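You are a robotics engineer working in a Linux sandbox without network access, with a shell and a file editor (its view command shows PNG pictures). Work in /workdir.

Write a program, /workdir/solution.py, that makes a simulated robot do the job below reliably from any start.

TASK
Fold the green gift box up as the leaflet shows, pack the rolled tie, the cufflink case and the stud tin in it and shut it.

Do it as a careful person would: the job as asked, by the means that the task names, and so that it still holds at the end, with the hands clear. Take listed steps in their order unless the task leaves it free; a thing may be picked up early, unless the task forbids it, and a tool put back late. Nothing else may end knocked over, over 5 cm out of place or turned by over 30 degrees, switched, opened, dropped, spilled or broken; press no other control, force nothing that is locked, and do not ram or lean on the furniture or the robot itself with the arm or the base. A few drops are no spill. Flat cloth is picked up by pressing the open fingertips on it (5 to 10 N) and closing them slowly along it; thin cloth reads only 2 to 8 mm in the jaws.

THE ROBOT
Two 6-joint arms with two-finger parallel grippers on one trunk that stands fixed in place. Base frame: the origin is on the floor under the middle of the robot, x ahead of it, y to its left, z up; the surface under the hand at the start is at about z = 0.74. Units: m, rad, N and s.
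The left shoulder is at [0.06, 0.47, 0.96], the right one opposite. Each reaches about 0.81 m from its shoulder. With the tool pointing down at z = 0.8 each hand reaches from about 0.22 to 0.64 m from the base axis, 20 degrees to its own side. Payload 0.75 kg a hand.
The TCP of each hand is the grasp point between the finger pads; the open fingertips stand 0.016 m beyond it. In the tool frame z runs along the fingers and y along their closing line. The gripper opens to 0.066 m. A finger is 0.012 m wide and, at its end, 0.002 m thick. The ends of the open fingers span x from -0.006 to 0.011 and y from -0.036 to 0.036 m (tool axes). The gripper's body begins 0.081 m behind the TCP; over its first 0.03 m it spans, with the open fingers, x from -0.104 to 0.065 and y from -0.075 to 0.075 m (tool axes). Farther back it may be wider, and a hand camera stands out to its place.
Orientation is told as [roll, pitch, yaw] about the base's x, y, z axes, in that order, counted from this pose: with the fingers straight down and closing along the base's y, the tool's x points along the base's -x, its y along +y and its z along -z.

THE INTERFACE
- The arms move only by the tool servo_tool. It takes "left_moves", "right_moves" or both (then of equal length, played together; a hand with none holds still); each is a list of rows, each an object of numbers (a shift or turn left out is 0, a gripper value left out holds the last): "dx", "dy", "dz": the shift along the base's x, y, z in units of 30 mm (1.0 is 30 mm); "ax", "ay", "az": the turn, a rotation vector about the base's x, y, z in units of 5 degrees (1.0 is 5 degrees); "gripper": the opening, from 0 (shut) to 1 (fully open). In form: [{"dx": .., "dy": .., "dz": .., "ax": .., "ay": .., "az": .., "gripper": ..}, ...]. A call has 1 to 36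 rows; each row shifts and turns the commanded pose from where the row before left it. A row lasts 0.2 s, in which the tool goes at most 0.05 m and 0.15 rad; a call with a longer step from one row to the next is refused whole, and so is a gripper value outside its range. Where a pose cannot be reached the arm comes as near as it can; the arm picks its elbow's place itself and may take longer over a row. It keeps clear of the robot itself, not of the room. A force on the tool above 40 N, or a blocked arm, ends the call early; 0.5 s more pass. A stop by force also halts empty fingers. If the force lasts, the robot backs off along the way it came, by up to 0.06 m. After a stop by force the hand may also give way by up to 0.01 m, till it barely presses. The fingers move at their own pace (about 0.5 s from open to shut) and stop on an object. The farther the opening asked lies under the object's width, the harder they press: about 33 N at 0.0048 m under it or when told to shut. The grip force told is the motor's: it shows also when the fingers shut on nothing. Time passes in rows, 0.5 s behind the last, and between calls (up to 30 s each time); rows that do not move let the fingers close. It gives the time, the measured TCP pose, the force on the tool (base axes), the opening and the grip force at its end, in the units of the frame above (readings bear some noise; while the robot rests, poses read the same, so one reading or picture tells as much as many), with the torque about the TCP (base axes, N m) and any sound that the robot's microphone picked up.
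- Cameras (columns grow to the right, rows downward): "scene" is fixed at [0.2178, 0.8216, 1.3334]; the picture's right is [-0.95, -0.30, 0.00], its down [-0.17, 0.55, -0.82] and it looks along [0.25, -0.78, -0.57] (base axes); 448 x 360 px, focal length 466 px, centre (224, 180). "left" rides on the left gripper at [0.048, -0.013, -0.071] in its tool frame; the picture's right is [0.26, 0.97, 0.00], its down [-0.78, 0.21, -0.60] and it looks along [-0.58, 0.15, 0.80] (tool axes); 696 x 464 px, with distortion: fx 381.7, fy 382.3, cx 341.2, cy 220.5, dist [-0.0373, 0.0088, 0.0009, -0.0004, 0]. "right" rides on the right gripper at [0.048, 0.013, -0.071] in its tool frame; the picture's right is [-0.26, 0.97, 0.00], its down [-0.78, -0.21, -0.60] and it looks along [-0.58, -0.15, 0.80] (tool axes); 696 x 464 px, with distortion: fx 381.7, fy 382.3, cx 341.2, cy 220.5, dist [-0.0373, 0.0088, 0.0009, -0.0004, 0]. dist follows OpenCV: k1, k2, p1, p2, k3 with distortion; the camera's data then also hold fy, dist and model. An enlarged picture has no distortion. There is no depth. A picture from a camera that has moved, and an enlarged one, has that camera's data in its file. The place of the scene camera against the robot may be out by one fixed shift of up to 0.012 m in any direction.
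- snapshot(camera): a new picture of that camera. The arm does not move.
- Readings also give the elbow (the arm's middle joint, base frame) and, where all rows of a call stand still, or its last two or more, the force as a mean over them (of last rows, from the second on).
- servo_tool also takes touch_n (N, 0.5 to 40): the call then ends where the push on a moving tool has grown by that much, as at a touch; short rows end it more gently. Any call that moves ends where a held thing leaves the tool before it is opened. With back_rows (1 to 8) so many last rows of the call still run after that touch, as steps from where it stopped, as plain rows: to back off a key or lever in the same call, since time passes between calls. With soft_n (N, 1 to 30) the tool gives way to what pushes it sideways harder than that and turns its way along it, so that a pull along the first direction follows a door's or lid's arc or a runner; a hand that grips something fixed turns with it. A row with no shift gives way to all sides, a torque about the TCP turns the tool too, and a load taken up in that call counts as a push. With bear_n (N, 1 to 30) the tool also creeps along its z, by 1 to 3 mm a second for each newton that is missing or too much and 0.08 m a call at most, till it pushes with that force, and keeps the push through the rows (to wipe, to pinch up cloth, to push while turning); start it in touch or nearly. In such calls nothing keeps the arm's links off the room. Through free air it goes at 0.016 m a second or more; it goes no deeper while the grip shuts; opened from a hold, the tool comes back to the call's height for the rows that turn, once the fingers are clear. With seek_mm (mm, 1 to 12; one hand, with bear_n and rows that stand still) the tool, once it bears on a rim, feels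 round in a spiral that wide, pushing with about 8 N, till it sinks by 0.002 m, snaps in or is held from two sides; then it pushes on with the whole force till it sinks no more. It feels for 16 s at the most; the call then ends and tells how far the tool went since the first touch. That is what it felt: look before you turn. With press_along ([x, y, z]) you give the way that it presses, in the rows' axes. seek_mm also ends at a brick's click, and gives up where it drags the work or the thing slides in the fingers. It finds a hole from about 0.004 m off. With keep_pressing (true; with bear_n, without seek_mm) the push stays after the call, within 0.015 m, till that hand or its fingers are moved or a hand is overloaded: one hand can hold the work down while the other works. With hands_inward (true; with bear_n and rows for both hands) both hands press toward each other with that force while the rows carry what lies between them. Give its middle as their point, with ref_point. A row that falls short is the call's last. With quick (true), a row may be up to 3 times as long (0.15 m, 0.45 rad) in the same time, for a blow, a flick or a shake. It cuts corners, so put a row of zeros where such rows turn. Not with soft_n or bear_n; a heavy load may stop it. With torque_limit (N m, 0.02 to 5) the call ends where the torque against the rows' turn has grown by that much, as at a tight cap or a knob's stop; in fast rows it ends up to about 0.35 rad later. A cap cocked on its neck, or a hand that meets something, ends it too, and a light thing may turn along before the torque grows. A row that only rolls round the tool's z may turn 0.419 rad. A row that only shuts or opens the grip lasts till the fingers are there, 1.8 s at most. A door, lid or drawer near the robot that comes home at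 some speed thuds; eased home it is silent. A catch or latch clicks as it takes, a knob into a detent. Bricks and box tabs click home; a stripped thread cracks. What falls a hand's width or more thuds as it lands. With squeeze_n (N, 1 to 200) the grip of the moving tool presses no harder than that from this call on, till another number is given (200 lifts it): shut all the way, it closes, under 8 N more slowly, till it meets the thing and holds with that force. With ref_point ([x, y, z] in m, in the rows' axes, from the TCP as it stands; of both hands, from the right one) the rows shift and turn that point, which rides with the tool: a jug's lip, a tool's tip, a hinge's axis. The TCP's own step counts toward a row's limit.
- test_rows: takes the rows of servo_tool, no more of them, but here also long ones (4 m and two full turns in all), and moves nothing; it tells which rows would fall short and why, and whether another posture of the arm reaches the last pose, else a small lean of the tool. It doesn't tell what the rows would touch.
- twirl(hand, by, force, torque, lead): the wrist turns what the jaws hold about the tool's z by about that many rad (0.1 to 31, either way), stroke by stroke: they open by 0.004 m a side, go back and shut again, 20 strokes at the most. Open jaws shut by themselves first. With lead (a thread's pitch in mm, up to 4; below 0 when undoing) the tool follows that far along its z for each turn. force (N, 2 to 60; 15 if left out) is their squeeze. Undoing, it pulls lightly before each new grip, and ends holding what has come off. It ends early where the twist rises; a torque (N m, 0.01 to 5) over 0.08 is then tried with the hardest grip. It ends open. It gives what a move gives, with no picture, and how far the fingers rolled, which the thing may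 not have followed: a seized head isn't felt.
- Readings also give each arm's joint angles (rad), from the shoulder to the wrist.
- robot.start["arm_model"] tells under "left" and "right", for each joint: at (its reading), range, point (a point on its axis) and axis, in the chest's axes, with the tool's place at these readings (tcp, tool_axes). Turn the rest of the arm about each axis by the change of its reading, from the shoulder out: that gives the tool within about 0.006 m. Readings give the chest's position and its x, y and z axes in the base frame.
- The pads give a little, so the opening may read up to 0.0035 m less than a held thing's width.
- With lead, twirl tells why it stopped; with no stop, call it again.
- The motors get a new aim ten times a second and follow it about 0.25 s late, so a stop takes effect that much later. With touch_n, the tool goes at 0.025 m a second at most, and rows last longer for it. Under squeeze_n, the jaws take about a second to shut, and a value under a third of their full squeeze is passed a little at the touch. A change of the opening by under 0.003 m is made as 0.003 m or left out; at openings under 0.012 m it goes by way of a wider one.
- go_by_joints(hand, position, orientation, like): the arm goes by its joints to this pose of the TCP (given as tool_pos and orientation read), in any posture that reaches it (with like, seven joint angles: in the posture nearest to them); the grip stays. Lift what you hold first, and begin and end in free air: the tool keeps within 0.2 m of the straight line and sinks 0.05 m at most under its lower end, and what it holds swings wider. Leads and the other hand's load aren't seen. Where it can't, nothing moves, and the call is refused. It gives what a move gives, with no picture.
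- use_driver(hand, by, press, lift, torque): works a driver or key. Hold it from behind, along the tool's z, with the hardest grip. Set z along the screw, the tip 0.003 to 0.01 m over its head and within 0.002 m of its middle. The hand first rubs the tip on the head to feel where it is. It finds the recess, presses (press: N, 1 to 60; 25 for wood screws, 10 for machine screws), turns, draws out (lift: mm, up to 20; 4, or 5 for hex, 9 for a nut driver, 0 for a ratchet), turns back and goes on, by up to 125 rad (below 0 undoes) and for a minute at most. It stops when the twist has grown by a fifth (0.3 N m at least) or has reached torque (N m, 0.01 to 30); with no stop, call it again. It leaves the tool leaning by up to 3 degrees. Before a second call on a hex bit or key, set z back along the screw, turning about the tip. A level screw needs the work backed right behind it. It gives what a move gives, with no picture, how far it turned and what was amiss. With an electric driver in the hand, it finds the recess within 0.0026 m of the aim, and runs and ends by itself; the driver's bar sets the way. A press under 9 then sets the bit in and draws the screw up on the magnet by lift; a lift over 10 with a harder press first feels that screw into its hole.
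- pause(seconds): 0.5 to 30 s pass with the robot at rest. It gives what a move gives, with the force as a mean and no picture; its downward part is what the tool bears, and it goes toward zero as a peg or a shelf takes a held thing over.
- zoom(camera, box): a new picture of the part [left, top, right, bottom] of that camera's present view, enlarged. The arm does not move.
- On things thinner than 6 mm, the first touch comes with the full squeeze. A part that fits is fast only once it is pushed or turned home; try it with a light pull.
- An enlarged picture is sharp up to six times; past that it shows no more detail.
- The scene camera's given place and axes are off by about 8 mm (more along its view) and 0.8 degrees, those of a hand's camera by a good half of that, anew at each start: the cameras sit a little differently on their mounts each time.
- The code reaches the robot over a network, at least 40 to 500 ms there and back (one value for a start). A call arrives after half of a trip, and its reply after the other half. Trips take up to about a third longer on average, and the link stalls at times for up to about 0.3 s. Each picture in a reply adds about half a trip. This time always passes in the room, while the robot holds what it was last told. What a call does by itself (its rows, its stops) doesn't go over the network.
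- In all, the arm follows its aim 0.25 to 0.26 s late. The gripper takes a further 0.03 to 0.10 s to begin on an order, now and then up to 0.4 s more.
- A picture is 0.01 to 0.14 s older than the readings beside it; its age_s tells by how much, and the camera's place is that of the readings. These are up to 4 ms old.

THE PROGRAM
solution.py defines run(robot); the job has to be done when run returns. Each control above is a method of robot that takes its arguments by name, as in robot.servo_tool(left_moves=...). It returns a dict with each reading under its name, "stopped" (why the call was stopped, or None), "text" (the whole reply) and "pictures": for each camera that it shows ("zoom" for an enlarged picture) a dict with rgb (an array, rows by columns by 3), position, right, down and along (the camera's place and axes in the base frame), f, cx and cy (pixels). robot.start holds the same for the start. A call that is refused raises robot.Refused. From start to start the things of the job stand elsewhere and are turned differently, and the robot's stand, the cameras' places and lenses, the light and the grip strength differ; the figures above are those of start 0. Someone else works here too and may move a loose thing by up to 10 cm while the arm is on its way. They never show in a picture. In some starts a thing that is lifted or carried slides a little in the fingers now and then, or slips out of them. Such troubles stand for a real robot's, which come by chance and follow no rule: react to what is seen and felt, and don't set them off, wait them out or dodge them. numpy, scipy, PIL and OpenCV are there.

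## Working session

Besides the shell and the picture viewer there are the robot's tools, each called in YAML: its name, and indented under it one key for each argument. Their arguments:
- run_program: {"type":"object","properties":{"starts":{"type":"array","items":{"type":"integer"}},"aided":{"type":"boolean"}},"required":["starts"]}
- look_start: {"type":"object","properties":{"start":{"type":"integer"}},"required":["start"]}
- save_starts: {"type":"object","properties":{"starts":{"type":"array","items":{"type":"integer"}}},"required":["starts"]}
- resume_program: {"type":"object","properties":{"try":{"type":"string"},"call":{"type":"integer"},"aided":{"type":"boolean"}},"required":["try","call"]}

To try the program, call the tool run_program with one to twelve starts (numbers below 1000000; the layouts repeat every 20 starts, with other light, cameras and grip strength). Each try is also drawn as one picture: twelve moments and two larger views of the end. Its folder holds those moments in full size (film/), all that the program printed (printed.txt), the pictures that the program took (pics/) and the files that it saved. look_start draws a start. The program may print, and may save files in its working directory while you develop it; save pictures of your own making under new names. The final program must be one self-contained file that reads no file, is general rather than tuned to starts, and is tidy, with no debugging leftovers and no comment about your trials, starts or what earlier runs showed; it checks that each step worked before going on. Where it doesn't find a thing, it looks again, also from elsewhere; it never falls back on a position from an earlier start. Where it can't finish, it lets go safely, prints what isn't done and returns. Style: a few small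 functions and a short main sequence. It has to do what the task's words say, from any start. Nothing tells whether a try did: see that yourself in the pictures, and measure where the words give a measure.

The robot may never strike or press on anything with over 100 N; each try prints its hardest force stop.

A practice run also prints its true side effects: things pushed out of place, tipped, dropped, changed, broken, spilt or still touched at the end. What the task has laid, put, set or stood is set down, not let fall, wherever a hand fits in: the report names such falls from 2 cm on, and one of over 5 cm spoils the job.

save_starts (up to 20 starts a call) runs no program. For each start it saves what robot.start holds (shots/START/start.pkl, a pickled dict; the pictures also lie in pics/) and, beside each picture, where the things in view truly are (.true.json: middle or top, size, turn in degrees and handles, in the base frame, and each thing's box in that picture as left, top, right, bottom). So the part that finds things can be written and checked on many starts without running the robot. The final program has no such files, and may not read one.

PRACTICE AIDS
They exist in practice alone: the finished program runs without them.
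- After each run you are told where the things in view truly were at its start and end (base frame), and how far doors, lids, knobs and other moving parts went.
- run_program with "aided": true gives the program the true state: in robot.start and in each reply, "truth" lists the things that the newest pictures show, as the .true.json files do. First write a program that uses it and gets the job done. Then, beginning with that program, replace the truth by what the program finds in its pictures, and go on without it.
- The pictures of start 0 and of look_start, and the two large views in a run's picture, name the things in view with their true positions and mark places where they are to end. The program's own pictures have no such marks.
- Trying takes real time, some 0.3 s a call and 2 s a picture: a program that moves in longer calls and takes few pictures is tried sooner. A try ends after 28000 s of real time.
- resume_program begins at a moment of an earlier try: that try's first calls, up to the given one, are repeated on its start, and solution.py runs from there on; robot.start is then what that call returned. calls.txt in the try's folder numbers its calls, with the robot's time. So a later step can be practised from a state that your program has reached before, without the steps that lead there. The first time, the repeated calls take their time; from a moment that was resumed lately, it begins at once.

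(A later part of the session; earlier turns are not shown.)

run_program:
  starts: [39,37,36,46,44,45,47,51]
  aided: true

```text
start 39: the program ran to its end; ended at 2052 s after 955 calls; force stops 0; side effects: none; picture: runs/077_start39/film.png
truly, at the start (base frame, m): green gift box middle [0.458, -0.005, 0.741], turned 13.0 degrees; rolled tie middle [0.535, -0.237, 0.757], turned 126.0 degrees; green gift box inside top [0.458, -0.004, 0.743], turned 13.0 degrees; cufflink case middle [0.411, -0.302, 0.753], turned 158.0 degrees; stud tin middle [0.282, -0.234, 0.751], turned -106.0 degrees; green gift box left side middle [0.345, -0.031, 0.741], turned to 0.0 degrees (shut 90.0, open 0.0); green gift box left back ear middle [0.322, 0.071, 0.741], turned to 0.0 degrees (shut 90.0, open 0.0); green gift box back wall middle [0.434, 0.098, 0.741], turned to -0.0 degrees (shut 90.0, open 0.0); green gift box left front ear middle [0.369, -0.136, 0.741], turned to -0.0 degrees (shut 90.0, open 0.0); green gift box front wall middle [0.482, -0.108, 0.741], turned to -0.0 degrees (shut 90.0, open 0.0); green gift box left lid wing middle [0.309, 0.175, 0.741], turned to 0.0 degrees (shut 90.0, open 0.0); green gift box wall top middle [0.488, -0.135, 0.741], turned to -0.0 degrees (shut 90.0, open 0.0); green gift box lid middle [0.412, 0.196, 0.741], turned to 0.0 degrees (shut 90.0, open 0.0); green gift box right side middle [0.571, 0.02, 0.741], turned to 0.0 degrees (shut 90.0, open 0.0); green gift box inner wall middle [0.494, -0.161, 0.741], turned to 0.0 degrees (shut 90.0, open 0.0); green gift box right back ear middle [0.547, 0.123, 0.741], turned to 0.0 degrees (shut 90.0, open 0.0)
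truly, at the end (base frame, m): green gift box middle [0.343, -0.025, 0.741], turned 1.0 degrees; green gift box inside top [0.343, -0.023, 0.743], turned 1.0 degrees; green gift box wall top middle [0.345, -0.103, 0.79], turned to 82.7 degrees (shut 90.0, open 0.0); green gift box inner wall middle [0.345, -0.1, 0.767], turned to 96.3 degrees (shut 90.0, open 0.0); green gift box front wall middle [0.345, -0.107, 0.766], turned to 89.4 degrees (shut 90.0, open 0.0); green gift box lid middle [0.343, -0.018, 0.786], turned to 94.7 degrees (shut 90.0, open 0.0); green gift box lid flap middle [0.345, -0.095, 0.764], turned to 85.0 degrees (shut 90.0, open 0.0); green gift box left lid wing middle [0.257, -0.022, 0.768], turned to 92.4 degrees (shut 90.0, open 0.0); green gift box left side middle [0.252, -0.026, 0.766], turned to 89.7 degrees (shut 90.0, open 0.0); green gift box left back ear middle [0.277, 0.052, 0.766], turned to 89.4 degrees (shut 90.0, open 0.0); green gift box right lid wing middle [0.429, -0.019, 0.768], turned to 93.7 degrees (shut 90.0, open 0.0); green gift box right side middle [0.435, -0.023, 0.766], turned to 89.9 degrees (shut 90.0, open 0.0); green gift box back wall middle [0.342, 0.058, 0.766], turned to 87.5 degrees (shut 90.0, open 0.0)
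truly, parts that move: green gift box left side turns from 90 (shut) to 0 (open) degrees: 0 at the start, 0 to 150.2 on the way, 89.7 at the end; green gift box left back ear turns from 90 (shut) to 0 (open) degrees: 0 at the start, -38.2 to 172 on the way, 89.4 at the end; green gift box back wall turns from 90 (shut) to 0 (open) degrees: -0 at the start, -2 to 90.7 on the way, 87.5 at the end; green gift box left front ear turns from 90 (shut) to 0 (open) degrees: -0 at the start, -38.3 to 155.4 on the way, 89.6 at the end; green gift box front wall turns from 90 (shut) to 0 (open) degrees: -0 at the start, -1.9 to 90.8 on the way, 89.4 at the end; green gift box left lid wing turns from 90 (shut) to 0 (open) degrees: 0 at the start, 0 to 172 on the way, 92.4 at the end; green gift box wall top turns from 90 (shut) to 0 (open) degrees: -0 at the start, -0.3 to 97.3 on the way, 82.7 at the end; green gift box lid turns from 90 (shut) to 0 (open) degrees: 0 at the start, -1.3 to 94.7 on the way, 94.7 at the end

start 37: the program ran to its end; ended at 1416 s after 661 calls; force stops 0; side effects: none; picture: runs/077_start37/film.png
truly, at the start (base frame, m): green gift box middle [0.424, 0.057, 0.741], turned -27.0 degrees; rolled tie middle [0.582, -0.136, 0.757], turned 149.0 degrees; green gift box inside top [0.424, 0.059, 0.743], turned -27.0 degrees; cufflink case middle [0.634, -0.302, 0.753], turned -48.0 degrees; stud tin middle [0.429, -0.207, 0.751], turned -61.0 degrees; green gift box inner wall middle [0.35, -0.085, 0.741], turned to 0.0 degrees (shut 90.0, open 0.0); green gift box wall top middle [0.362, -0.061, 0.741], turned to -0.0 degrees (shut 90.0, open 0.0); green gift box left side middle [0.321, 0.11, 0.741], turned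 to 0.0 degrees (shut 90.0, open 0.0); green gift box right front ear middle [0.477, -0.092, 0.741], turned to -0.0 degrees (shut 90.0, open 0.0); green gift box front wall middle [0.375, -0.037, 0.741], turned to -0.0 degrees (shut 90.0, open 0.0); green gift box left front ear middle [0.272, 0.015, 0.741], turned to -0.0 degrees (shut 90.0, open 0.0); green gift box left back ear middle [0.37, 0.204, 0.741], turned to 0.0 degrees (shut 90.0, open 0.0); green gift box back wall middle [0.472, 0.151, 0.741], turned to -0.0 degrees (shut 90.0, open 0.0); green gift box right side middle [0.526, 0.004, 0.741], turned to 0.0 degrees (shut 90.0, open 0.0); green gift box right back ear middle [0.575, 0.097, 0.741], turned to 0.0 degrees (shut 90.0, open 0.0); green gift box lid middle [0.519, 0.24, 0.741], turned to 0.0 degrees (shut 90.0, open 0.0)
truly, at the end (base frame, m): green gift box middle [0.332, -0.004, 0.742], turned 1.0 degrees; rolled tie middle [0.525, -0.302, 0.757], turned 120.0 degrees; green gift box inside top [0.332, -0.003, 0.743], turned 1.0 degrees; cufflink case middle [0.426, -0.298, 0.753], turned 2.0 degrees; stud tin middle [0.321, -0.297, 0.751], turned -92.0 degrees; green gift box lid flap middle [0.326, 0.298, 0.742], turned to 0.1 degrees (shut 90.0, open 0.0); green gift box lid middle [0.328, 0.202, 0.742], turned to -0.1 degrees (shut 90.0, open 0.0); green gift box left lid wing middle [0.222, 0.203, 0.742], turned to 1.2 degrees (shut 90.0, open 0.0); green gift box right lid wing middle [0.433, 0.207, 0.742], turned to 0.1 degrees (shut 90.0, open 0.0); green gift box wall top middle [0.334, -0.131, 0.752], turned to 115.5 degrees (shut 90.0, open 0.0); green gift box left front ear middle [0.258, -0.097, 0.773], turned to 64.2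 degrees (shut 90.0, open 0.0); green gift box back wall middle [0.33, 0.102, 0.742], turned to 0.1 degrees (shut 90.0, open 0.0); green gift box left back ear middle [0.255, 0.077, 0.773], turned to 81.5 degrees (shut 90.0, open 0.0); green gift box inner wall middle [0.334, -0.106, 0.75], turned to 67.6 degrees (shut 90.0, open 0.0); green gift box front wall middle [0.334, -0.11, 0.745], turned to 8.6 degrees (shut 90.0, open 0.0); green gift box right back ear middle [0.406, 0.08, 0.774], turned to 79.5 degrees (shut 90.0, open 0.0)
truly, parts that move: green gift box inner wall turns from 90 (shut) to 0 (open) degrees: 0 at the start, -0.6 to 87.3 on the way, 67.6 at the end; green gift box wall top turns from 90 (shut) to 0 (open) degrees: -0 at the start, -0.4 to 125 on the way, 115.5 at the end; green gift box left side turns from 90 (shut) to 0 (open) degrees: 0 at the start, 0 to 149.6 on the way, 68.9 at the end; green gift box right front ear turns from 90 (shut) to 0 (open) degrees: -0 at the start, -30.1 to 149.7 on the way, 55.2 at the end; green gift box front wall turns from 90 (shut) to 0 (open) degrees: -0 at the start, -2.7 to 90.6 on the way, 8.6 at the end; green gift box left front ear turns from 90 (shut) to 0 (open) degrees: -0 at the start, -36.1 to 153.7 on the way, 64.2 at the end; green gift box left back ear turns from 90 (shut) to 0 (open) degrees: 0 at the start, -36 to 156.3 on the way, 81.5 at the end; green gift box back wall turns from 90 (shut) to 0 (open) degrees: -0 at the start, -1.5 to 8.6 on the way, 0.1 at the end

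start 36: the program ran to its end; ended at 2259 s after 928 calls; force stops 0; side effects: none; picture: runs/077_start36/film.png
truly, at the start (base frame, m): green gift box middle [0.436, 0.073, 0.741], turned 25.0 degrees; rolled tie middle [0.393, -0.344, 0.757], turned -24.0 degrees; green gift box inside top [0.435, 0.074, 0.743], turned 25.0 degrees; cufflink case middle [0.594, -0.264, 0.753], turned 153.0 degrees; stud tin middle [0.505, -0.241, 0.751], turned -154.0 degrees; green gift box left side middle [0.332, 0.023, 0.741], turned to 0.0 degrees (shut 90.0, open 0.0); green gift box left back ear middle [0.287, 0.118, 0.741], turned to 0.0 degrees (shut 90.0, open 0.0); green gift box left front ear middle [0.378, -0.074, 0.741], turned to -0.0 degrees (shut 90.0, open 0.0); green gift box back wall middle [0.391, 0.168, 0.741], turned to -0.0 degrees (shut 90.0, open 0.0); green gift box front wall middle [0.481, -0.023, 0.741], turned to -0.0 degrees (shut 90.0, open 0.0); green gift box wall top middle [0.493, -0.048, 0.741], turned to -0.0 degrees (shut 90.0, open 0.0); green gift box inner wall middle [0.505, -0.072, 0.741], turned to -0.0 degrees (shut 90.0, open 0.0); green gift box left lid wing middle [0.251, 0.216, 0.741], turned to 0.0 degrees (shut 90.0, open 0.0); green gift box right side middle [0.541, 0.122, 0.741], turned to 0.0 degrees (shut 90.0, open 0.0); green gift box lid middle [0.348, 0.259, 0.741], turned to -0.0 degrees (shut 90.0, open 0.0); green gift box right back ear middle [0.495, 0.217, 0.741], turned to 0.0 degrees (shut 90.0, open 0.0)
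truly, at the end (base frame, m): green gift box middle [0.348, -0.023, 0.741], turned 0.0 degrees; green gift box inside top [0.348, -0.022, 0.743], turned 0.0 degrees; green gift box wall top middle [0.347, -0.102, 0.79], turned to 78.3 degrees (shut 90.0, open 0.0); green gift box inner wall middle [0.347, -0.098, 0.767], turned to 100.7 degrees (shut 90.0, open 0.0); green gift box front wall middle [0.347, -0.105, 0.766], turned to 89.5 degrees (shut 90.0, open 0.0); green gift box lid flap middle [0.347, -0.094, 0.765], turned to 85.7 degrees (shut 90.0, open 0.0); green gift box lid middle [0.348, -0.016, 0.787], turned to 94.1 degrees (shut 90.0, open 0.0); green gift box left lid wing middle [0.261, -0.019, 0.769], turned to 92.8 degrees (shut 90.0, open 0.0); green gift box left side middle [0.256, -0.023, 0.766], turned to 89.5 degrees (shut 90.0, open 0.0); green gift box right lid wing middle [0.433, -0.019, 0.769], turned to 95.9 degrees (shut 90.0, open 0.0); green gift box left back ear middle [0.283, 0.055, 0.766], turned to 89.7 degrees (shut 90.0, open 0.0); green gift box right side middle [0.439, -0.024, 0.766], turned to 89.5 degrees (shut 90.0, open 0.0); green gift box back wall middle [0.348, 0.059, 0.766], turned to 87.6 degrees (shut 90.0, open 0.0)
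truly, parts that move: green gift box left side turns from 90 (shut) to 0 (open) degrees: 0 at the start, 0 to 152.9 on the way, 89.5 at the end; green gift box left back ear turns from 90 (shut) to 0 (open) degrees: 0 at the start, -47.4 to 172 on the way, 89.7 at the end; green gift box left front ear turns from 90 (shut) to 0 (open) degrees: -0 at the start, -47.5 to 153 on the way, 89.6 at the end; green gift box back wall turns from 90 (shut) to 0 (open) degrees: -0 at the start, -2.4 to 90.7 on the way, 87.6 at the end; green gift box front wall turns from 90 (shut) to 0 (open) degrees: -0 at the start, -0.9 to 91.1 on the way, 89.5 at the end; green gift box wall top turns from 90 (shut) to 0 (open) degrees: -0 at the start, -0.9 to 93 on the way, 78.3 at the end; green gift box inner wall turns from 90 (shut) to 0 (open) degrees: -0 at the start, -0.9 to 109.3 on the way, 100.7 at the end; green gift box left lid wing turns from 90 (shut) to 0 (open) degrees: 0 at the start, 0 to 172 on the way, 92.8 at the end

start 46: the program ran to its end; ended at 2179 s after 1026 calls; force stops 0; side effects: none; picture: runs/077_start46/film.png
truly, at the start (base frame, m): green gift box middle [0.473, 0.122, 0.741], turned -1.0 degrees; rolled tie middle [0.324, -0.146, 0.757], turned -1.0 degrees; green gift box inside top [0.473, 0.123, 0.743], turned -1.0 degrees; cufflink case middle [0.642, -0.108, 0.753], turned 80.0 degrees; stud tin middle [0.308, -0.042, 0.751], turned 98.0 degrees; green gift box left side middle [0.357, 0.123, 0.741], turned to 0.0 degrees (shut 90.0, open 0.0); green gift box left back ear middle [0.359, 0.228, 0.741], turned to 0.0 degrees (shut 90.0, open 0.0); green gift box left front ear middle [0.356, 0.016, 0.741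], turned to -0.0 degrees (shut 90.0, open 0.0); green gift box back wall middle [0.474, 0.227, 0.741], turned to -0.0 degrees (shut 90.0, open 0.0); green gift box inner wall middle [0.471, -0.038, 0.741], turned to 0.0 degrees (shut 90.0, open 0.0); green gift box left lid wing middle [0.37, 0.332, 0.741], turned to 0.0 degrees (shut 90.0, open 0.0); green gift box wall top middle [0.471, -0.012, 0.741], turned to -0.0 degrees (shut 90.0, open 0.0); green gift box front wall middle [0.471, 0.016, 0.741], turned to -0.0 degrees (shut 90.0, open 0.0); green gift box lid middle [0.476, 0.328, 0.741], turned to 0.0 degrees (shut 90.0, open 0.0); green gift box right side middle [0.588, 0.12, 0.741], turned to 0.0 degrees (shut 90.0, open 0.0); green gift box right back ear middle [0.59, 0.225, 0.741], turned to 0.0 degrees (shut 90.0, open 0.0)
truly, at the end (base frame, m): green gift box middle [0.341, -0.032, 0.741], turned -1.0 degrees; green gift box inside top [0.341, -0.031, 0.743], turned -1.0 degrees; green gift box wall top middle [0.339, -0.111, 0.79], turned to 87.6 degrees (shut 90.0, open 0.0); green gift box front wall middle [0.339, -0.114, 0.766], turned to 89.4 degrees (shut 90.0, open 0.0); green gift box inner wall middle [0.339, -0.107, 0.766], turned to 91.6 degrees (shut 90.0, open 0.0); green gift box lid flap middle [0.339, -0.102, 0.767], turned to 85.9 degrees (shut 90.0, open 0.0); green gift box lid middle [0.341, -0.025, 0.788], turned to 93.7 degrees (shut 90.0, open 0.0); green gift box left lid wing middle [0.254, -0.026, 0.769], turned to 91.6 degrees (shut 90.0, open 0.0); green gift box left side middle [0.249, -0.03, 0.766], turned to 89.4 degrees (shut 90.0, open 0.0); green gift box right lid wing middle [0.427, -0.03, 0.769], turned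 to 94.1 degrees (shut 90.0, open 0.0); green gift box left back ear middle [0.278, 0.048, 0.766], turned to 89.5 degrees (shut 90.0, open 0.0); green gift box right side middle [0.432, -0.034, 0.766], turned to 91.3 degrees (shut 90.0, open 0.0); green gift box back wall middle [0.343, 0.05, 0.766], turned to 87.5 degrees (shut 90.0, open 0.0)
truly, parts that move: green gift box left side turns from 90 (shut) to 0 (open) degrees: 0 at the start, 0 to 151.2 on the way, 89.4 at the end; green gift box left back ear turns from 90 (shut) to 0 (open) degrees: 0 at the start, -42.2 to 172 on the way, 89.5 at the end; green gift box left front ear turns from 90 (shut) to 0 (open) degrees: -0 at the start, -42.3 to 153.7 on the way, 89.6 at the end; green gift box back wall turns from 90 (shut) to 0 (open) degrees: -0 at the start, -2 to 90.6 on the way, 87.5 at the end; green gift box inner wall turns from 90 (shut) to 0 (open) degrees: 0 at the start, -0.9 to 109.4 on the way, 91.6 at the end; green gift box left lid wing turns from 90 (shut) to 0 (open) degrees: 0 at the start, 0 to 172 on the way, 91.6 at the end; green gift box wall top turns from 90 (shut) to 0 (open) degrees: -0 at the start, -0.9 to 95 on the way, 87.6 at the end; green gift box front wall turns from 90 (shut) to 0 (open) degrees: -0 at the start, -3.5 to 91.7 on the way, 89.4 at the end

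start 44: the program ran to its end; ended at 2205 s after 960 calls; force stops 0; side effects: none; picture: runs/077_start44/film.png
truly, at the start (base frame, m): green gift box middle [0.435, 0.035, 0.741], turned 5.0 degrees; rolled tie middle [0.623, -0.142, 0.757], turned -28.0 degrees; green gift box inside top [0.435, 0.036, 0.743], turned 5.0 degrees; cufflink case middle [0.601, -0.234, 0.753], turned 42.0 degrees; stud tin middle [0.435, -0.218, 0.751], turned -61.0 degrees; green gift box left back ear middle [0.31, 0.128, 0.741], turned to 0.0 degrees (shut 90.0, open 0.0); green gift box inner wall middle [0.45, -0.125, 0.741], turned to 0.0 degrees (shut 90.0, open 0.0); green gift box left side middle [0.32, 0.024, 0.741], turned to 0.0 degrees (shut 90.0, open 0.0); green gift box back wall middle [0.425, 0.14, 0.741], turned to -0.0 degrees (shut 90.0, open 0.0); green gift box wall top middle [0.448, -0.098, 0.741], turned to -0.0 degrees (shut 90.0, open 0.0); green gift box left lid wing middle [0.31, 0.233, 0.741], turned to 0.0 degrees (shut 90.0, open 0.0); green gift box left front ear middle [0.33, -0.083, 0.741], turned to -0.0 degrees (shut 90.0, open 0.0); green gift box front wall middle [0.445, -0.071, 0.741], turned to -0.0 degrees (shut 90.0, open 0.0); green gift box lid middle [0.415, 0.24, 0.741], turned to 0.0 degrees (shut 90.0, open 0.0); green gift box right back ear middle [0.54, 0.15, 0.741], turned to 0.0 degrees (shut 90.0, open 0.0); green gift box right side middle [0.55, 0.046, 0.741], turned to 0.0 degrees (shut 90.0, open 0.0)
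truly, at the end (base frame, m): green gift box middle [0.344, -0.028, 0.741], turned -1.0 degrees; green gift box inside top [0.344, -0.026, 0.743], turned -1.0 degrees; green gift box wall top middle [0.343, -0.106, 0.79], turned to 79.2 degrees (shut 90.0, open 0.0); green gift box inner wall middle [0.343, -0.103, 0.767], turned to 99.8 degrees (shut 90.0, open 0.0); green gift box front wall middle [0.343, -0.11, 0.766], turned to 89.5 degrees (shut 90.0, open 0.0); green gift box lid middle [0.344, -0.021, 0.787], turned to 94.6 degrees (shut 90.0, open 0.0); green gift box lid flap middle [0.343, -0.098, 0.764], turned to 85.1 degrees (shut 90.0, open 0.0); green gift box left lid wing middle [0.258, -0.022, 0.768], turned to 92.8 degrees (shut 90.0, open 0.0); green gift box left side middle [0.253, -0.027, 0.766], turned to 91.5 degrees (shut 90.0, open 0.0); green gift box right lid wing middle [0.429, -0.024, 0.768], turned to 95.4 degrees (shut 90.0, open 0.0); green gift box right side middle [0.435, -0.029, 0.766], turned to 90.4 degrees (shut 90.0, open 0.0); green gift box back wall middle [0.344, 0.055, 0.766], turned to 87.6 degrees (shut 90.0, open 0.0)
truly, parts that move: green gift box left back ear turns from 90 (shut) to 0 (open) degrees: 0 at the start, -43.5 to 172 on the way, 90.2 at the end; green gift box inner wall turns from 90 (shut) to 0 (open) degrees: 0 at the start, -0.2 to 109.4 on the way, 99.8 at the end; green gift box left side turns from 90 (shut) to 0 (open) degrees: 0 at the start, 0 to 151.7 on the way, 91.5 at the end; green gift box back wall turns from 90 (shut) to 0 (open) degrees: -0 at the start, -2.2 to 90.7 on the way, 87.6 at the end; green gift box wall top turns from 90 (shut) to 0 (open) degrees: -0 at the start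, -0.2 to 93.5 on the way, 79.2 at the end; green gift box left lid wing turns from 90 (shut) to 0 (open) degrees: 0 at the start, 0 to 172 on the way, 92.8 at the end; green gift box left front ear turns from 90 (shut) to 0 (open) degrees: -0 at the start, -43.5 to 155.8 on the way, 89.6 at the end; green gift box front wall turns from 90 (shut) to 0 (open) degrees: -0 at the start, -1.6 to 91.5 on the way, 89.5 at the end

start 45: the program ran to its end; ended at 282 s after 145 calls; force stops 0; side effects: none; picture: runs/077_start45/film.png
truly, at the start (base frame, m): green gift box middle [0.307, 0.114, 0.741], turned 0.0 degrees; rolled tie middle [0.408, -0.127, 0.757], turned -167.0 degrees; green gift box inside top [0.307, 0.115, 0.743], turned 0.0 degrees; cufflink case middle [0.324, -0.125, 0.753], turned 33.0 degrees; stud tin middle [0.499, 0.069, 0.751], turned -75.0 degrees; green gift box back wall middle [0.307, 0.219, 0.741], turned to -0.0 degrees (shut 90.0, open 0.0); green gift box right side middle [0.423, 0.115, 0.741], turned to 0.0 degrees (shut 90.0, open 0.0); green gift box inner wall middle [0.309, -0.047, 0.741], turned to 0.0 degrees (shut 90.0, open 0.0); green gift box front wall middle [0.308, 0.008, 0.741], turned to -0.0 degrees (shut 90.0, open 0.0); green gift box right back ear middle [0.422, 0.22, 0.741], turned to 0.0 degrees (shut 90.0, open 0.0); green gift box wall top middle [0.309, -0.02, 0.741], turned to -0.0 degrees (shut 90.0, open 0.0); green gift box left side middle [0.192, 0.113, 0.741], turned to 0.0 degrees (shut 90.0, open 0.0); green gift box right front ear middle [0.424, 0.007, 0.741], turned to -0.0 degrees (shut 90.0, open 0.0); green gift box left back ear middle [0.191, 0.218, 0.741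], turned to 0.0 degrees (shut 90.0, open 0.0); green gift box left front ear middle [0.193, 0.005, 0.741], turned to -0.0 degrees (shut 90.0, open 0.0); green gift box lid middle [0.306, 0.32, 0.741], turned to 0.0 degrees (shut 90.0, open 0.0)
truly, at the end (base frame, m): green gift box middle [0.307, 0.114, 0.741], turned 0.0 degrees; rolled tie middle [0.408, -0.127, 0.757], turned -167.0 degrees; green gift box inside top [0.307, 0.115, 0.743], turned 0.0 degrees; cufflink case middle [0.324, -0.125, 0.753], turned 33.0 degrees; stud tin middle [0.505, 0.129, 0.751], turned -71.0 degrees; green gift box lid flap middle [0.305, 0.416, 0.741], turned to 0.0 degrees (shut 90.0, open 0.0); green gift box lid middle [0.306, 0.32, 0.741], turned to 0.0 degrees (shut 90.0, open 0.0); green gift box left lid wing middle [0.2, 0.322, 0.741], turned to 0.0 degrees (shut 90.0, open 0.0); green gift box right lid wing middle [0.411, 0.324, 0.741], turned to 0.0 degrees (shut 90.0, open 0.0); green gift box back wall middle [0.307, 0.219, 0.741], turned to -0.0 degrees (shut 90.0, open 0.0); green gift box left back ear middle [0.191, 0.218, 0.741], turned to 0.0 degrees (shut 90.0, open 0.0); green gift box right back ear middle [0.422, 0.22, 0.741], turned to 0.0 degrees (shut 90.0, open 0.0); green gift box left side middle [0.192, 0.113, 0.741], turned to 0.0 degrees (shut 90.0, open 0.0); green gift box right side middle [0.423, 0.115, 0.741], turned to 0.0 degrees (shut 90.0, open 0.0); green gift box inner wall middle [0.309, -0.047, 0.741], turned to 0.0 degrees (shut 90.0, open 0.0)
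truly, parts that move: green gift box back wall turns from 90 (shut) to 0 (open) degrees: -0 at the start, -0 to -0 on the way, -0 at the end; green gift box right side turns from 90 (shut) to 0 (open) degrees: 0 at the start, 0 to 0 on the way, 0 at the end; green gift box inner wall turns from 90 (shut) to 0 (open) degrees: 0 at the start, 0 to 0 on the way, 0 at the end; green gift box front wall turns from 90 (shut) to 0 (open) degrees: -0 at the start, -0 to -0 on the way, -0 at the end; green gift box right back ear turns from 90 (shut) to 0 (open) degrees: 0 at the start, 0 to 0 on the way, 0 at the end; green gift box wall top turns from 90 (shut) to 0 (open) degrees: -0 at the start, -0 to -0 on the way, -0 at the end; green gift box left side turns from 90 (shut) to 0 (open) degrees: 0 at the start, 0 to 0 on the way, 0 at the end; green gift box right front ear turns from 90 (shut) to 0 (open) degrees: -0 at the start, -0 to -0 on the way, -0 at the end

start 47: the program ran to its end; ended at 2475 s after 1005 calls; force stops 0; side effects: none; picture: runs/077_start47/film.png
truly, at the start (base frame, m): green gift box middle [0.313, 0.131, 0.741], turned 23.0 degrees; rolled tie middle [0.208, -0.159, 0.757], turned -130.0 degrees; green gift box inside top [0.312, 0.133, 0.743], turned 23.0 degrees; cufflink case middle [0.369, -0.104, 0.753], turned -70.0 degrees; stud tin middle [0.291, -0.112, 0.751], turned -68.0 degrees; green gift box left front ear middle [0.249, -0.013, 0.741], turned to -0.0 degrees (shut 90.0, open 0.0); green gift box left side middle [0.207, 0.085, 0.741], turned to 0.0 degrees (shut 90.0, open 0.0); green gift box front wall middle [0.355, 0.034, 0.741], turned to -0.0 degrees (shut 90.0, open 0.0); green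 gift box inner wall middle [0.376, -0.016, 0.741], turned to 0.0 degrees (shut 90.0, open 0.0); green gift box wall top middle [0.366, 0.009, 0.741], turned to -0.0 degrees (shut 90.0, open 0.0); green gift box back wall middle [0.271, 0.228, 0.741], turned to -0.0 degrees (shut 90.0, open 0.0); green gift box left back ear middle [0.165, 0.182, 0.741], turned to 0.0 degrees (shut 90.0, open 0.0); green gift box right side middle [0.419, 0.177, 0.741], turned to 0.0 degrees (shut 90.0, open 0.0); green gift box right front ear middle [0.461, 0.078, 0.741], turned to -0.0 degrees (shut 90.0, open 0.0); green gift box right back ear middle [0.377, 0.274, 0.741], turned to 0.0 degrees (shut 90.0, open 0.0); green gift box lid middle [0.231, 0.321, 0.741], turned to 0.0 degrees (shut 90.0, open 0.0)
truly, at the end (base frame, m): green gift box middle [0.344, -0.025, 0.741], turned 0.0 degrees; green gift box inside top [0.344, -0.023, 0.743], turned 0.0 degrees; green gift box wall top middle [0.344, -0.104, 0.79], turned to 80.7 degrees (shut 90.0, open 0.0); green gift box inner wall middle [0.344, -0.1, 0.767], turned to 98.3 degrees (shut 90.0, open 0.0); green gift box front wall middle [0.344, -0.107, 0.766], turned to 89.5 degrees (shut 90.0, open 0.0); green gift box lid middle [0.344, -0.018, 0.787], turned to 94.1 degrees (shut 90.0, open 0.0); green gift box lid flap middle [0.344, -0.095, 0.765], turned to 85.6 degrees (shut 90.0, open 0.0); green gift box left lid wing middle [0.258, -0.021, 0.769], turned to 94.3 degrees (shut 90.0, open 0.0); green gift box left side middle [0.252, -0.025, 0.766], turned to 90.2 degrees (shut 90.0, open 0.0); green gift box right lid wing middle [0.429, -0.02, 0.769], turned to 95.9 degrees (shut 90.0, open 0.0); green gift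 box left back ear middle [0.279, 0.053, 0.765], turned to 89.6 degrees (shut 90.0, open 0.0); green gift box right side middle [0.435, -0.025, 0.766], turned to 89.5 degrees (shut 90.0, open 0.0); green gift box back wall middle [0.343, 0.058, 0.766], turned to 87.5 degrees (shut 90.0, open 0.0); box leaflet middle [0.632, 0.147, 0.873], turned -97.0 degrees
truly, parts that move: green gift box left front ear turns from 90 (shut) to 0 (open) degrees: -0 at the start, -70.2 to 153.6 on the way, 89.6 at the end; green gift box left side turns from 90 (shut) to 0 (open) degrees: 0 at the start, 0 to 159.2 on the way, 90.2 at the end; green gift box front wall turns from 90 (shut) to 0 (open) degrees: -0 at the start, -0.9 to 90.8 on the way, 89.5 at the end; green gift box inner wall turns from 90 (shut) to 0 (open) degrees: 0 at the start, 0 to 107.9 on the way, 98.3 at the end; green gift box wall top turns from 90 (shut) to 0 (open) degrees: -0 at the start, -0.3 to 96.1 on the way, 80.7 at the end; green gift box back wall turns from 90 (shut) to 0 (open) degrees: -0 at the start, -3 to 90.7 on the way, 87.5 at the end; green gift box left back ear turns from 90 (shut) to 0 (open) degrees: 0 at the start, -70.2 to 172 on the way, 89.6 at the end; green gift box right side turns from 90 (shut) to 0 (open) degrees: 0 at the start, 0 to 151 on the way, 89.5 at the end

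start 51: the program ran to its end; ended at 1354 s after 667 calls; force stops 0; side effects: none; picture: runs/077_start51/film.png
truly, at the start (base frame, m): green gift box middle [0.262, 0.065, 0.741], turned -1.0 degrees; rolled tie middle [0.438, -0.127, 0.757], turned 5.0 degrees; green gift box inside top [0.262, 0.067, 0.743], turned -1.0 degrees; cufflink case middle [0.336, -0.206, 0.753], turned -22.0 degrees; stud tin middle [0.425, -0.255, 0.751], turned 128.0 degrees; green gift box back wall middle [0.264, 0.171, 0.741], turned to -0.0 degrees (shut 90.0, open 0.0); green gift box right side middle [0.377, 0.063, 0.741], turned to 0.0 degrees (shut 90.0, open 0.0); green gift box front wall middle [0.26, -0.041, 0.741], turned to -0.0 degrees (shut 90.0, open 0.0); green gift box right back ear middle [0.379, 0.168, 0.741], turned to 0.0 degrees (shut 90.0, open 0.0); green gift box wall top middle [0.259, -0.068, 0.741], turned to -0.0 degrees (shut 90.0, open 0.0); green gift box right front ear middle [0.375, -0.044, 0.741], turned to -0.0 degrees (shut 90.0, open 0.0); green gift box inner wall middle [0.259, -0.095, 0.741], turned to 0.0 degrees (shut 90.0, open 0.0); green gift box lid middle [0.265, 0.271, 0.741], turned to 0.0 degrees (shut 90.0, open 0.0); green gift box right lid wing middle [0.371, 0.273, 0.741], turned to 0.0 degrees (shut 90.0, open 0.0); green gift box left lid wing middle [0.16, 0.276, 0.741], turned to 0.0 degrees (shut 90.0, open 0.0); box leaflet middle [0.626, 0.1, 0.873], turned -102.0 degrees
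truly, at the end (base frame, m): green gift box middle [0.332, 0.002, 0.742], turned 0.0 degrees; rolled tie middle [0.55, -0.282, 0.757], turned -40.0 degrees; green gift box inside top [0.332, 0.003, 0.743], turned 0.0 degrees; cufflink case middle [0.341, -0.287, 0.753], turned 1.0 degrees; stud tin middle [0.425, -0.255, 0.751], turned 128.0 degrees; green gift box lid flap middle [0.333, 0.304, 0.742], turned to 0.1 degrees (shut 90.0, open 0.0); green gift box lid middle [0.333, 0.208, 0.741], turned to 0.0 degrees (shut 90.0, open 0.0); green gift box left lid wing middle [0.228, 0.211, 0.742], turned to 1.2 degrees (shut 90.0, open 0.0); green gift box right lid wing middle [0.438, 0.211, 0.742], turned to 0.1 degrees (shut 90.0, open 0.0); green gift box wall top middle [0.332, -0.124, 0.753], turned to 131.8 degrees (shut 90.0, open 0.0); green gift box left front ear middle [0.256, -0.089, 0.774], turned to 64.4 degrees (shut 90.0, open 0.0); green gift box front wall middle [0.332, -0.104, 0.746], turned to 10.8 degrees (shut 90.0, open 0.0); green gift box inner wall middle [0.332, -0.099, 0.75], turned to 49.9 degrees (shut 90.0, open 0.0); green gift box left back ear middle [0.257, 0.084, 0.774], turned to 80.8 degrees (shut 90.0, open 0.0); green gift box right front ear middle [0.408, -0.091, 0.773], turned to 61.6 degrees (shut 90.0, open 0.0); green gift box back wall middle [0.333, 0.107, 0.742], turned to -0.0 degrees (shut 90.0, open 0.0)
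truly, parts that move: green gift box back wall turns from 90 (shut) to 0 (open) degrees: -0 at the start, -1.7 to 9.2 on the way, -0 at the end; green gift box right side turns from 90 (shut) to 0 (open) degrees: 0 at the start, 0 to 149.4 on the way, 69 at the end; green gift box front wall turns from 90 (shut) to 0 (open) degrees: -0 at the start, -2 to 92 on the way, 10.8 at the end; green gift box right back ear turns from 90 (shut) to 0 (open) degrees: 0 at the start, -35.5 to 152.7 on the way, 80 at the end; green gift box wall top turns from 90 (shut) to 0 (open) degrees: -0 at the start, -0.2 to 134.3 on the way, 131.8 at the end; green gift box right front ear turns from 90 (shut) to 0 (open) degrees: -0 at the start, -35.6 to 151.7 on the way, 61.6 at the end; green gift box inner wall turns from 90 (shut) to 0 (open) degrees: 0 at the start, -0.1 to 86.6 on the way, 49.9 at the end; green gift box lid turns from 90 (shut) to 0 (open) degrees: 0 at the start, -0.4 to 1.5 on the way, 0 at the end
```

```bash
cd /workdir; cp -r dev/src dev/src_077; python3 dev/brief.py 077 | cut -c1-1500
```

```text
## start36 par:case par:tin d d d nick(s+=6)@148 d sweep(s+=82)@196 d lever(s-=12)@232 sweep(s-=84)@266 turn(be-=78)@287 turn(fe-=79)@308 turn d(be+=81)@342 turn(fe+=76)@362 lift lever(F=6 T=0)@384(F=45 T=1)@405 break <417 right 8 the held thing left the tool>(F=23 T=39 I=3 s-=78 s+=77)@426 lock clickclick(F=90 T=80 I=99)@482 SEEN{fe+~76/90} press s(be+=97)@517 press s(be-=96)@552 lever(fl=12)@573 lever(w-=11)@594 s lever(w+=9)@627 stand lever(B=11 L=-1)@648(B=29 L=0)@673 sweep(w+=96 B=28)@716 s sweep(w-=93 B=28)@771 sweep(fl=59 B=28)@808 s put:tie(fl=59 B=28)@840 put:case(fl=59 B=28)@863 put:tin(fl=59 B=28)@886 close(B=88 L=94 fl=86)@928 
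  END t=2259 calls 928 wall 2048 cpu 93 
## start37 par:tie par:case par:tin d d nick(s+=10)@151 sweep(s+=79)@185 d d lever(s-=11)@235 sweep(s-=81)@269 turn d(be-=82)@304 turn(fe-=82)@325 turn d(be+=80)@359 turn(fe+=79)@379 lift lever(F=6 T=0)@401(F=43 T=5)@422 break(F=22 T=38 I=1 s-=77 s+=76)@443 lock POSE[1, -3, 0]@513(F=47 T=56 I=51)@513 SEEN{T~71/56 I~34/51} lock(F=8 T=109 I=74)@583 SEEN{F~80/8 T~54/109 I~99/74} lock(F=9 T=116 I=68)@653 SEEN{F~80/9 T~82/116 I~17/68} 
  The job is not finished: could not lock the inner wall
  
  END t=1416 calls 661 wall 1303 cpu 81 
## start39 par:tie par:tin d d nick(s+=4)@134 nick(s+=11)@161 d sweep(s+=79)@210 d lever(s-=12)@246 sweep(s-=80)@280 turn(be-=78)@301 turn(fe-=80)@322 turn d(be+=82)@357 turn(fe+=79)@377 lift lever(F=7 T=0)@399(F=43 T=1)@420 break <431 right 7 the held thing left the tool>(F=22 T=42 I=1 s-=75 s+=76)@441 lock clickclick(F=89 T=84 I=95)@497 SEEN{fe-~99/90 fe+~77/90} press s(be+=96)@532 press s(be-=95)@567 lever(fl=11)@588 lever(w-=11)@609 s lever(w+=10)@642 stand s lever(B=10 L=-1)@675(B=28 L=0)@700 sweep(w+=94 B=26)@743 s sweep(w-=93 B=26)@798 sweep(fl=55 B=26)@835 s put:tie(fl=55 B=26)@867 put:case(fl=55 B=26)@890 put:tin(fl=55 B=26)@913 close(B=88 L=95 fl=85)@955 
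  END t=2052 calls 955 wall 1889 cpu 92 
## start44 par:tie par:case par:tin d d d nick(s+=6)@166 d sweep(s+=80)@214 d lever(s-=12)@250 sweep(s-=83)@284 turn d(be-=80)@319 turn(fe-=80)@340 turn d(be+=77)@374 turn(fe+=80)@394 lift lever(F=6 T=0)@416(F=44 T=1)@437 break(F=22 T=40 I=2 s-=78 s+=78)@458 lock clickclick(F=90 T=81 I=98)@514 SEEN{fe-~-27/90 fe+~76/90} press s(be+=96)@549 press s(be-=95)@584 lever(fl=12)@605 lever(w-=10)@626 s lever(w+=8)@659 stand lever(B=11 L=-2)@680(B=29 L=0)@705 sweep(w+=96 B=26)@748 s sweep(w-=93 B=27)@803 sweep(fl=55 B=28)@840 s put:tie(fl=55 B=27)@872 put:case(fl=55 B=27)@895 put:tin(fl=55 B=27)@918 close(B=88 L=95 fl=85)@960 
  END t=2205 calls 960 wall 2029 cpu 93 
## start45 <9 left left hand out of reach, approached as far as the arm can: row 4 (row 4: joint 5 at its end (1 is at the shoulder); short by 0.001 m and 0.07 rad)> par:tin !!tin60@45 
  set the stud tin aside: the jaws missed the stud tin
  par:tin 
  set the stud tin aside: the stud tin is out of reach
  par:tin 
  set the stud tin aside: the stud tin is out of reach
  par:tin 
  set the stud tin aside: the stud tin is out of reach
  par:tin 
  set the stud tin aside: the stud tin is out of reach
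  
  The job is not finished: could not set the stud tin aside
  
  END t=282 calls 145 wall 215 cpu 29 
## start46 par:case par:tin par:tie d d nick(s+=5)@152 sweep(s+=80)@186 d d lever(s-=12)@236 sweep(s-=81)@270 turn(be-=79)@291 turn <308 right right hand out of reach, approached as far as the arm can: row 9 (row 9: the arm is stretched; short by 0.01 m and 0.07 rad)> 
  turn the front ear- in: the arm fell short
 (fe-=79)@322 turn d(be+=81)@357 turn(fe+=80)@377 lift lever(F=6 T=0)@399(F=44 T=1)@420 break(F=23 T=38 I=3 s-=76 s+=78)@441 lock clickclick(F=89 T=94 I=86)@497 SEEN{fe+~74/90} press s(be+=95)@532 press s(be-=94)@567 lever(fl=9)@588 lever(fl=11)@609 lever(w-=12)@630 SEEN{w-~1/12} lever(w-=11)@651 SEEN{w-~2/11} lever(w-=9)@672 s lever(w+=8)@705 lever(w+=9)@726 stand lever(B=10 L=0)@747(B=28 L=0)@772 sweep(w+=95 B=27)@815 s sweep(w-=92 B=28)@870 sweep(fl=55 B=28)@907 s put:tie(fl=55 B=28)@938 put:case(fl=55 B=28)@961 put:tin(fl=55 B=28)@984 close(B=88 L=94 fl=86)@1026 
  END t=2178 calls 1026 wall 2044 cpu 97 
## start47 <9 left left hand out of reach, approached as far as the arm can: row 5 (row 5: joint 5 at its end (1 is at the shoulder); short by 0.002 m and 0.07 rad)> par:case par:tin par:tie d d d d d d nick(s+=6)@207 d sweep(s+=84)@255 d lever(s-=12)@291 sweep(s-=85)@325 turn(be-=81)@346 turn(fe-=80)@367 turn d(be+=78)@401 turn(fe+=79)@421 lift lever(F=5 T=0)@443(F=44 T=6)@464 break <475 right 6 the held thing left the tool>(F=21 T=42 I=1 s-=80 s+=80)@485 lock <523 right 5 the held thing left the tool> 
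  lock the inner wall: stopped in row 5 (right hand): the held thing left the tool; the commanded pose is now the measured one
 (F=90 T=77 I=102)@539 lock clickclick(F=90 T=81 I=98)@572 press(be+=95)@595 press s(be-=96)@630 lever(fl=11)@651 lever(w-=12)@672 s lever(w+=9)@705 stand lever(B=12 L=-1)@726(B=29 L=0)@751 sweep(w+=96 B=28)@794 s sweep(w-=95 B=28)@849 sweep(fl=56 B=28)@886 s put:tie(fl=56 B=28)@917 put:case(fl=56 B=28)@940 put:tin(fl=56 B=28)@963 close(B=88 L=94 fl=86)@1005 
  END t=2474 calls 1005 wall 2246 cpu 103 
## start51 <9 left left hand out of reach, approached as far as the arm can: row 3 (row 3: joint 5 at its end (1 is at the shoulder); short by 0.001 m and 0.07 rad)> par:tie par:case d nick(s+=6)@121 sweep(s+=81)@155 d d d d lever(s-=11)@234 d d d sweep(s-=82)@310 turn(be-=81)@331 turn(fe-=82)@352 turn d(be+=80)@387 turn(fe+=80)@407 lift lever(F=7 T=0)@429(F=44 T=1)@450 break <462 right 1 the held thing left the tool> <463 right 4 the held thing left the tool>(F=22 T=40 I=5 s-=78 s+=78)@472 lock(F=49 T=56 I=50)@542 SEEN{T~66/56 I~38/50} lock(F=10 T=128 I=54)@612 SEEN{F~80/10 T~117/128 I~19/54} lock(F=11 T=132 I=50)@659 SEEN{F~82/11 T~116/132 I~19/50} 
  The job is not finished: could not lock the inner wall
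  
  END t=1354 calls 667 wall 1254 cpu 81 
```

```bash
cd /workdir; cut -c1-190 runs/077_start45/out.txt | head -50
```

```text
  .. call 9 left  left hand out of reach, approached as far as the arm can: row 4 (row 4: joint 5 at its end (1 is at the shoulder); short by 0.001 m and 0.07 rad)
    calibrated [39] err [-4.  -1.8  0.6] | [307. 114.   0.]  | 
    offsets [-1.8  0.   0.   5.   1.4 -2.6 -0.4  0.1  0.5  1.8  1. ] [ 0.8  0.3  0.1 -2.   0.7  1.7 -0.2 -0.3 -0.5 -1.7 -0.7] eye [-1.8  7.8 -1.3] [-1.5  0.3 -1.7]
park stud tin t=74
    spot stud tin [43] [494.9  67.5] 0 err [-4.1 -1.5]  z 0.751 tilt 0
  !! stud tin moved 60 to [0.505, 0.129, 0.751] call 45 hand 0.11 away
set the stud tin aside: the jaws missed the stud tin
    look 0.90 [62] err [-4.4 -1.6  0.6] | [307. 114.   0.]  | 
park stud tin t=120
    spot stud tin [69] [501.  127.7] 0 err [-4.  -1.3]  z 0.751 tilt 0
set the stud tin aside: the stud tin is out of reach
    look 0.91 [83] err [-4.4 -1.6  0.6] | [307. 114.   0.]  | 
park stud tin t=158
    spot stud tin [87] [500.6 127.5] 0 err [-4.4 -1.5]  z 0.751 tilt 0
set the stud tin aside: the stud tin is out of reach
    look 0.91 [101] err [-4.5 -1.5  0.6] | [307. 114.   0.]  | 
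park stud tin t=194
    spot stud tin [105] [501.1 127.8] 0 err [-3.9 -1.2]  z 0.751 tilt 0
set the stud tin aside: the stud tin is out of reach
    look 0.92 [119] err [-4.4 -1.6  0.6] | [307. 114.   0.]  | 
park stud tin t=230
    spot stud tin [123] [500.9 127.6] 0 err [-4.1 -1.4]  z 0.751 tilt 0
set the stud tin aside: the stud tin is out of reach
    look 0.91 [137] err [-4.4 -1.5  0.6] | [307. 114.   0.]  | 
The job is not finished: could not set the stud tin aside
END t=282 calls 145 wall 215 from 07:02:39 cpu 29 [307. 114.   0.]  [('rolled tie', [0.408, -0.127, 0.757]), ('cufflink case', [0.324, -0.125, 0.753]), ('stud tin', [0.505, 0.129, 0.751])]
```

```bash
cd /workdir; for d in runs/073_* runs/076_* runs/077_*; do awk -v d=${d#runs/} '/^lock_front/&&!n{n=1; split(prev,a,"|"); printf "%s %s", d, a[2]} /look/{ if(n==1){split($0,b,"|"); match(b[2],/F=[0-9]+ T=[0-9]+ I=[0-9]+/); print "->", substr(b[2],RSTART,RLENGTH); n=2}; prev=$0}' $d/out.txt; done | sed 's/be[-+]=[0-9]* //g; s/w-=1 //; s/  */ /g; s/_start/ /' | cut -c1-130
```

```text
073 24 [330. -3. 2.] s-=80 s+=78 fe-=80 fe+=83 F=25 T=39 I=1 -> F=90 T=80 I=99
073 25 [347. 11. 2.] s-=79 s+=73 fe-=80 fe+=76 F=20 T=40 I=3 -> F=89 T=91 I=88
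073 26 [334. -3. -1.] s-=80 s+=76 fe-=79 fe+=77 F=22 T=39 I=1 -> F=89 T=90 I=90
073 28 [343. 6. 0.] s-=79 s+=76 fe-=81 fe+=78 F=20 T=42 I=1 -> F=90 T=81 I=98
073 29 [333. 5. 2.] s-=82 s+=73 fe-=82 fe+=76 F=24 T=38 I=1 -> F=89 T=90 I=89
073 30 [342. 5. 2.] s-=79 s+=76 fe-=78 fe+=81 F=24 T=39 I=1 -> F=89 T=95 I=84
073 31 [342. 6. 1.] s-=79 s+=75 fe-=79 fe+=77 F=22 T=41 I=1 -> F=89 T=92 I=87
073 33 [344. 14. -1.] s-=80 s+=76 fe-=82 fe+=77 F=24 T=38 I=2 -> F=89 T=94 I=85
073 34 [337. 1. 0.] s-=77 s+=74 fe-=77 fe+=76 F=24 T=38 I=1 -> F=89 T=90 I=89
073 35 [330. -8. 1.] s-=77 s+=76 fe-=77 fe+=80 F=24 T=41 I=1 -> F=89 T=95 I=84
076 24 [338. 3. 3.] s-=81 s+=77 fe-=81 fe+=81 F=24 T=38 I=2 -> F=90 T=80 I=99
076 27 [329. 2. 1.] s-=80 s+=76 fe-=82 fe+=81 F=22 T=43 I=1 -> F=90 T=80 I=99
076 32 [336. 7. 1.] s-=80 s+=75 fe-=81 fe+=77 F=23 T=37 I=6 -> F=90 T=80 I=99
076 36 [350. 11. 1.] s-=80 s+=77 fe-=78 fe+=81 F=22 T=39 I=1 -> F=90 T=75 I=104
076 37 [333. 1. 0.] s-=79 s+=76 fe-=80 fe+=80 F=21 T=38 I=3 -> F=89 T=88 I=91
076 38 [335. 2. 0.] s-=77 s+=76 fe-=78 fe+=80 F=24 T=38 I=3 -> F=89 T=90 I=89
076 39 [343. 6. 0.] s-=78 s+=75 fe-=82 fe+=82 F=23 T=38 I=3 -> F=90 T=79 I=100
076 40 [334. 12. 2.] s-=79 s+=77 fe-=78 fe+=82 F=21 T=39 I=3 -> F=89 T=90 I=89
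076 41 [344. 6. -1.] s-=80 s+=75 fe-=81 fe+=80 F=22 T=39 I=3 -> F=90 T=81 I=98
076 42 [341. 8. 3.] s-=80 s+=74 fe-=79 fe+=77 F=24 T=40 I=1 -> F=90 T=78 I=101
076 43 [341. 1. 2.] s-=80 s+=76 fe-=81 fe+=78 F=22 T=41 I=1 -> F=90 T=80 I=98
076 46 [343. 3. 0.] s-=79 s+=75 fe-=81 fe+=80 F=22 T=40 I=2 -> F=90 T=80 I=98
077 36 [336. 5. 0.] s-=78 s+=77 fe-=79 fe+=76 F=23 T=39 I=3 -> F=90 T=80 I=99
077 37 [335. -6. 0.] s-=77 s+=76 fe-=81 fe+=79 F=22 T=38 I=1 -> F=47 T=56 I=51
077 39 [343. 10. 3.] s-=75 s+=76 fe-=79 fe+=79 F=22 T=42 I=1 -> F=89 T=84 I=95
077 44 [333. -4. 3.] s-=78 s+=78 fe-=80 fe+=80 F=22 T=40 I=2 -> F=90 T=81 I=98
077 46 [338. 2. 1.] s-=76 s+=78 fe-=78 fe+=80 F=23 T=38 I=3 -> F=89 T=94 I=86
077 47 [341. -2. -1.] s-=80 s+=80 fe-=80 fe+=79 F=21 T=42 I=1 -> F=90 T=77 I=102
077 51 [336. 5. -1.] s-=78 s+=78 fe-=82 fe+=80 F=22 T=40 I=5 -> F=49 T=56 I=50
```

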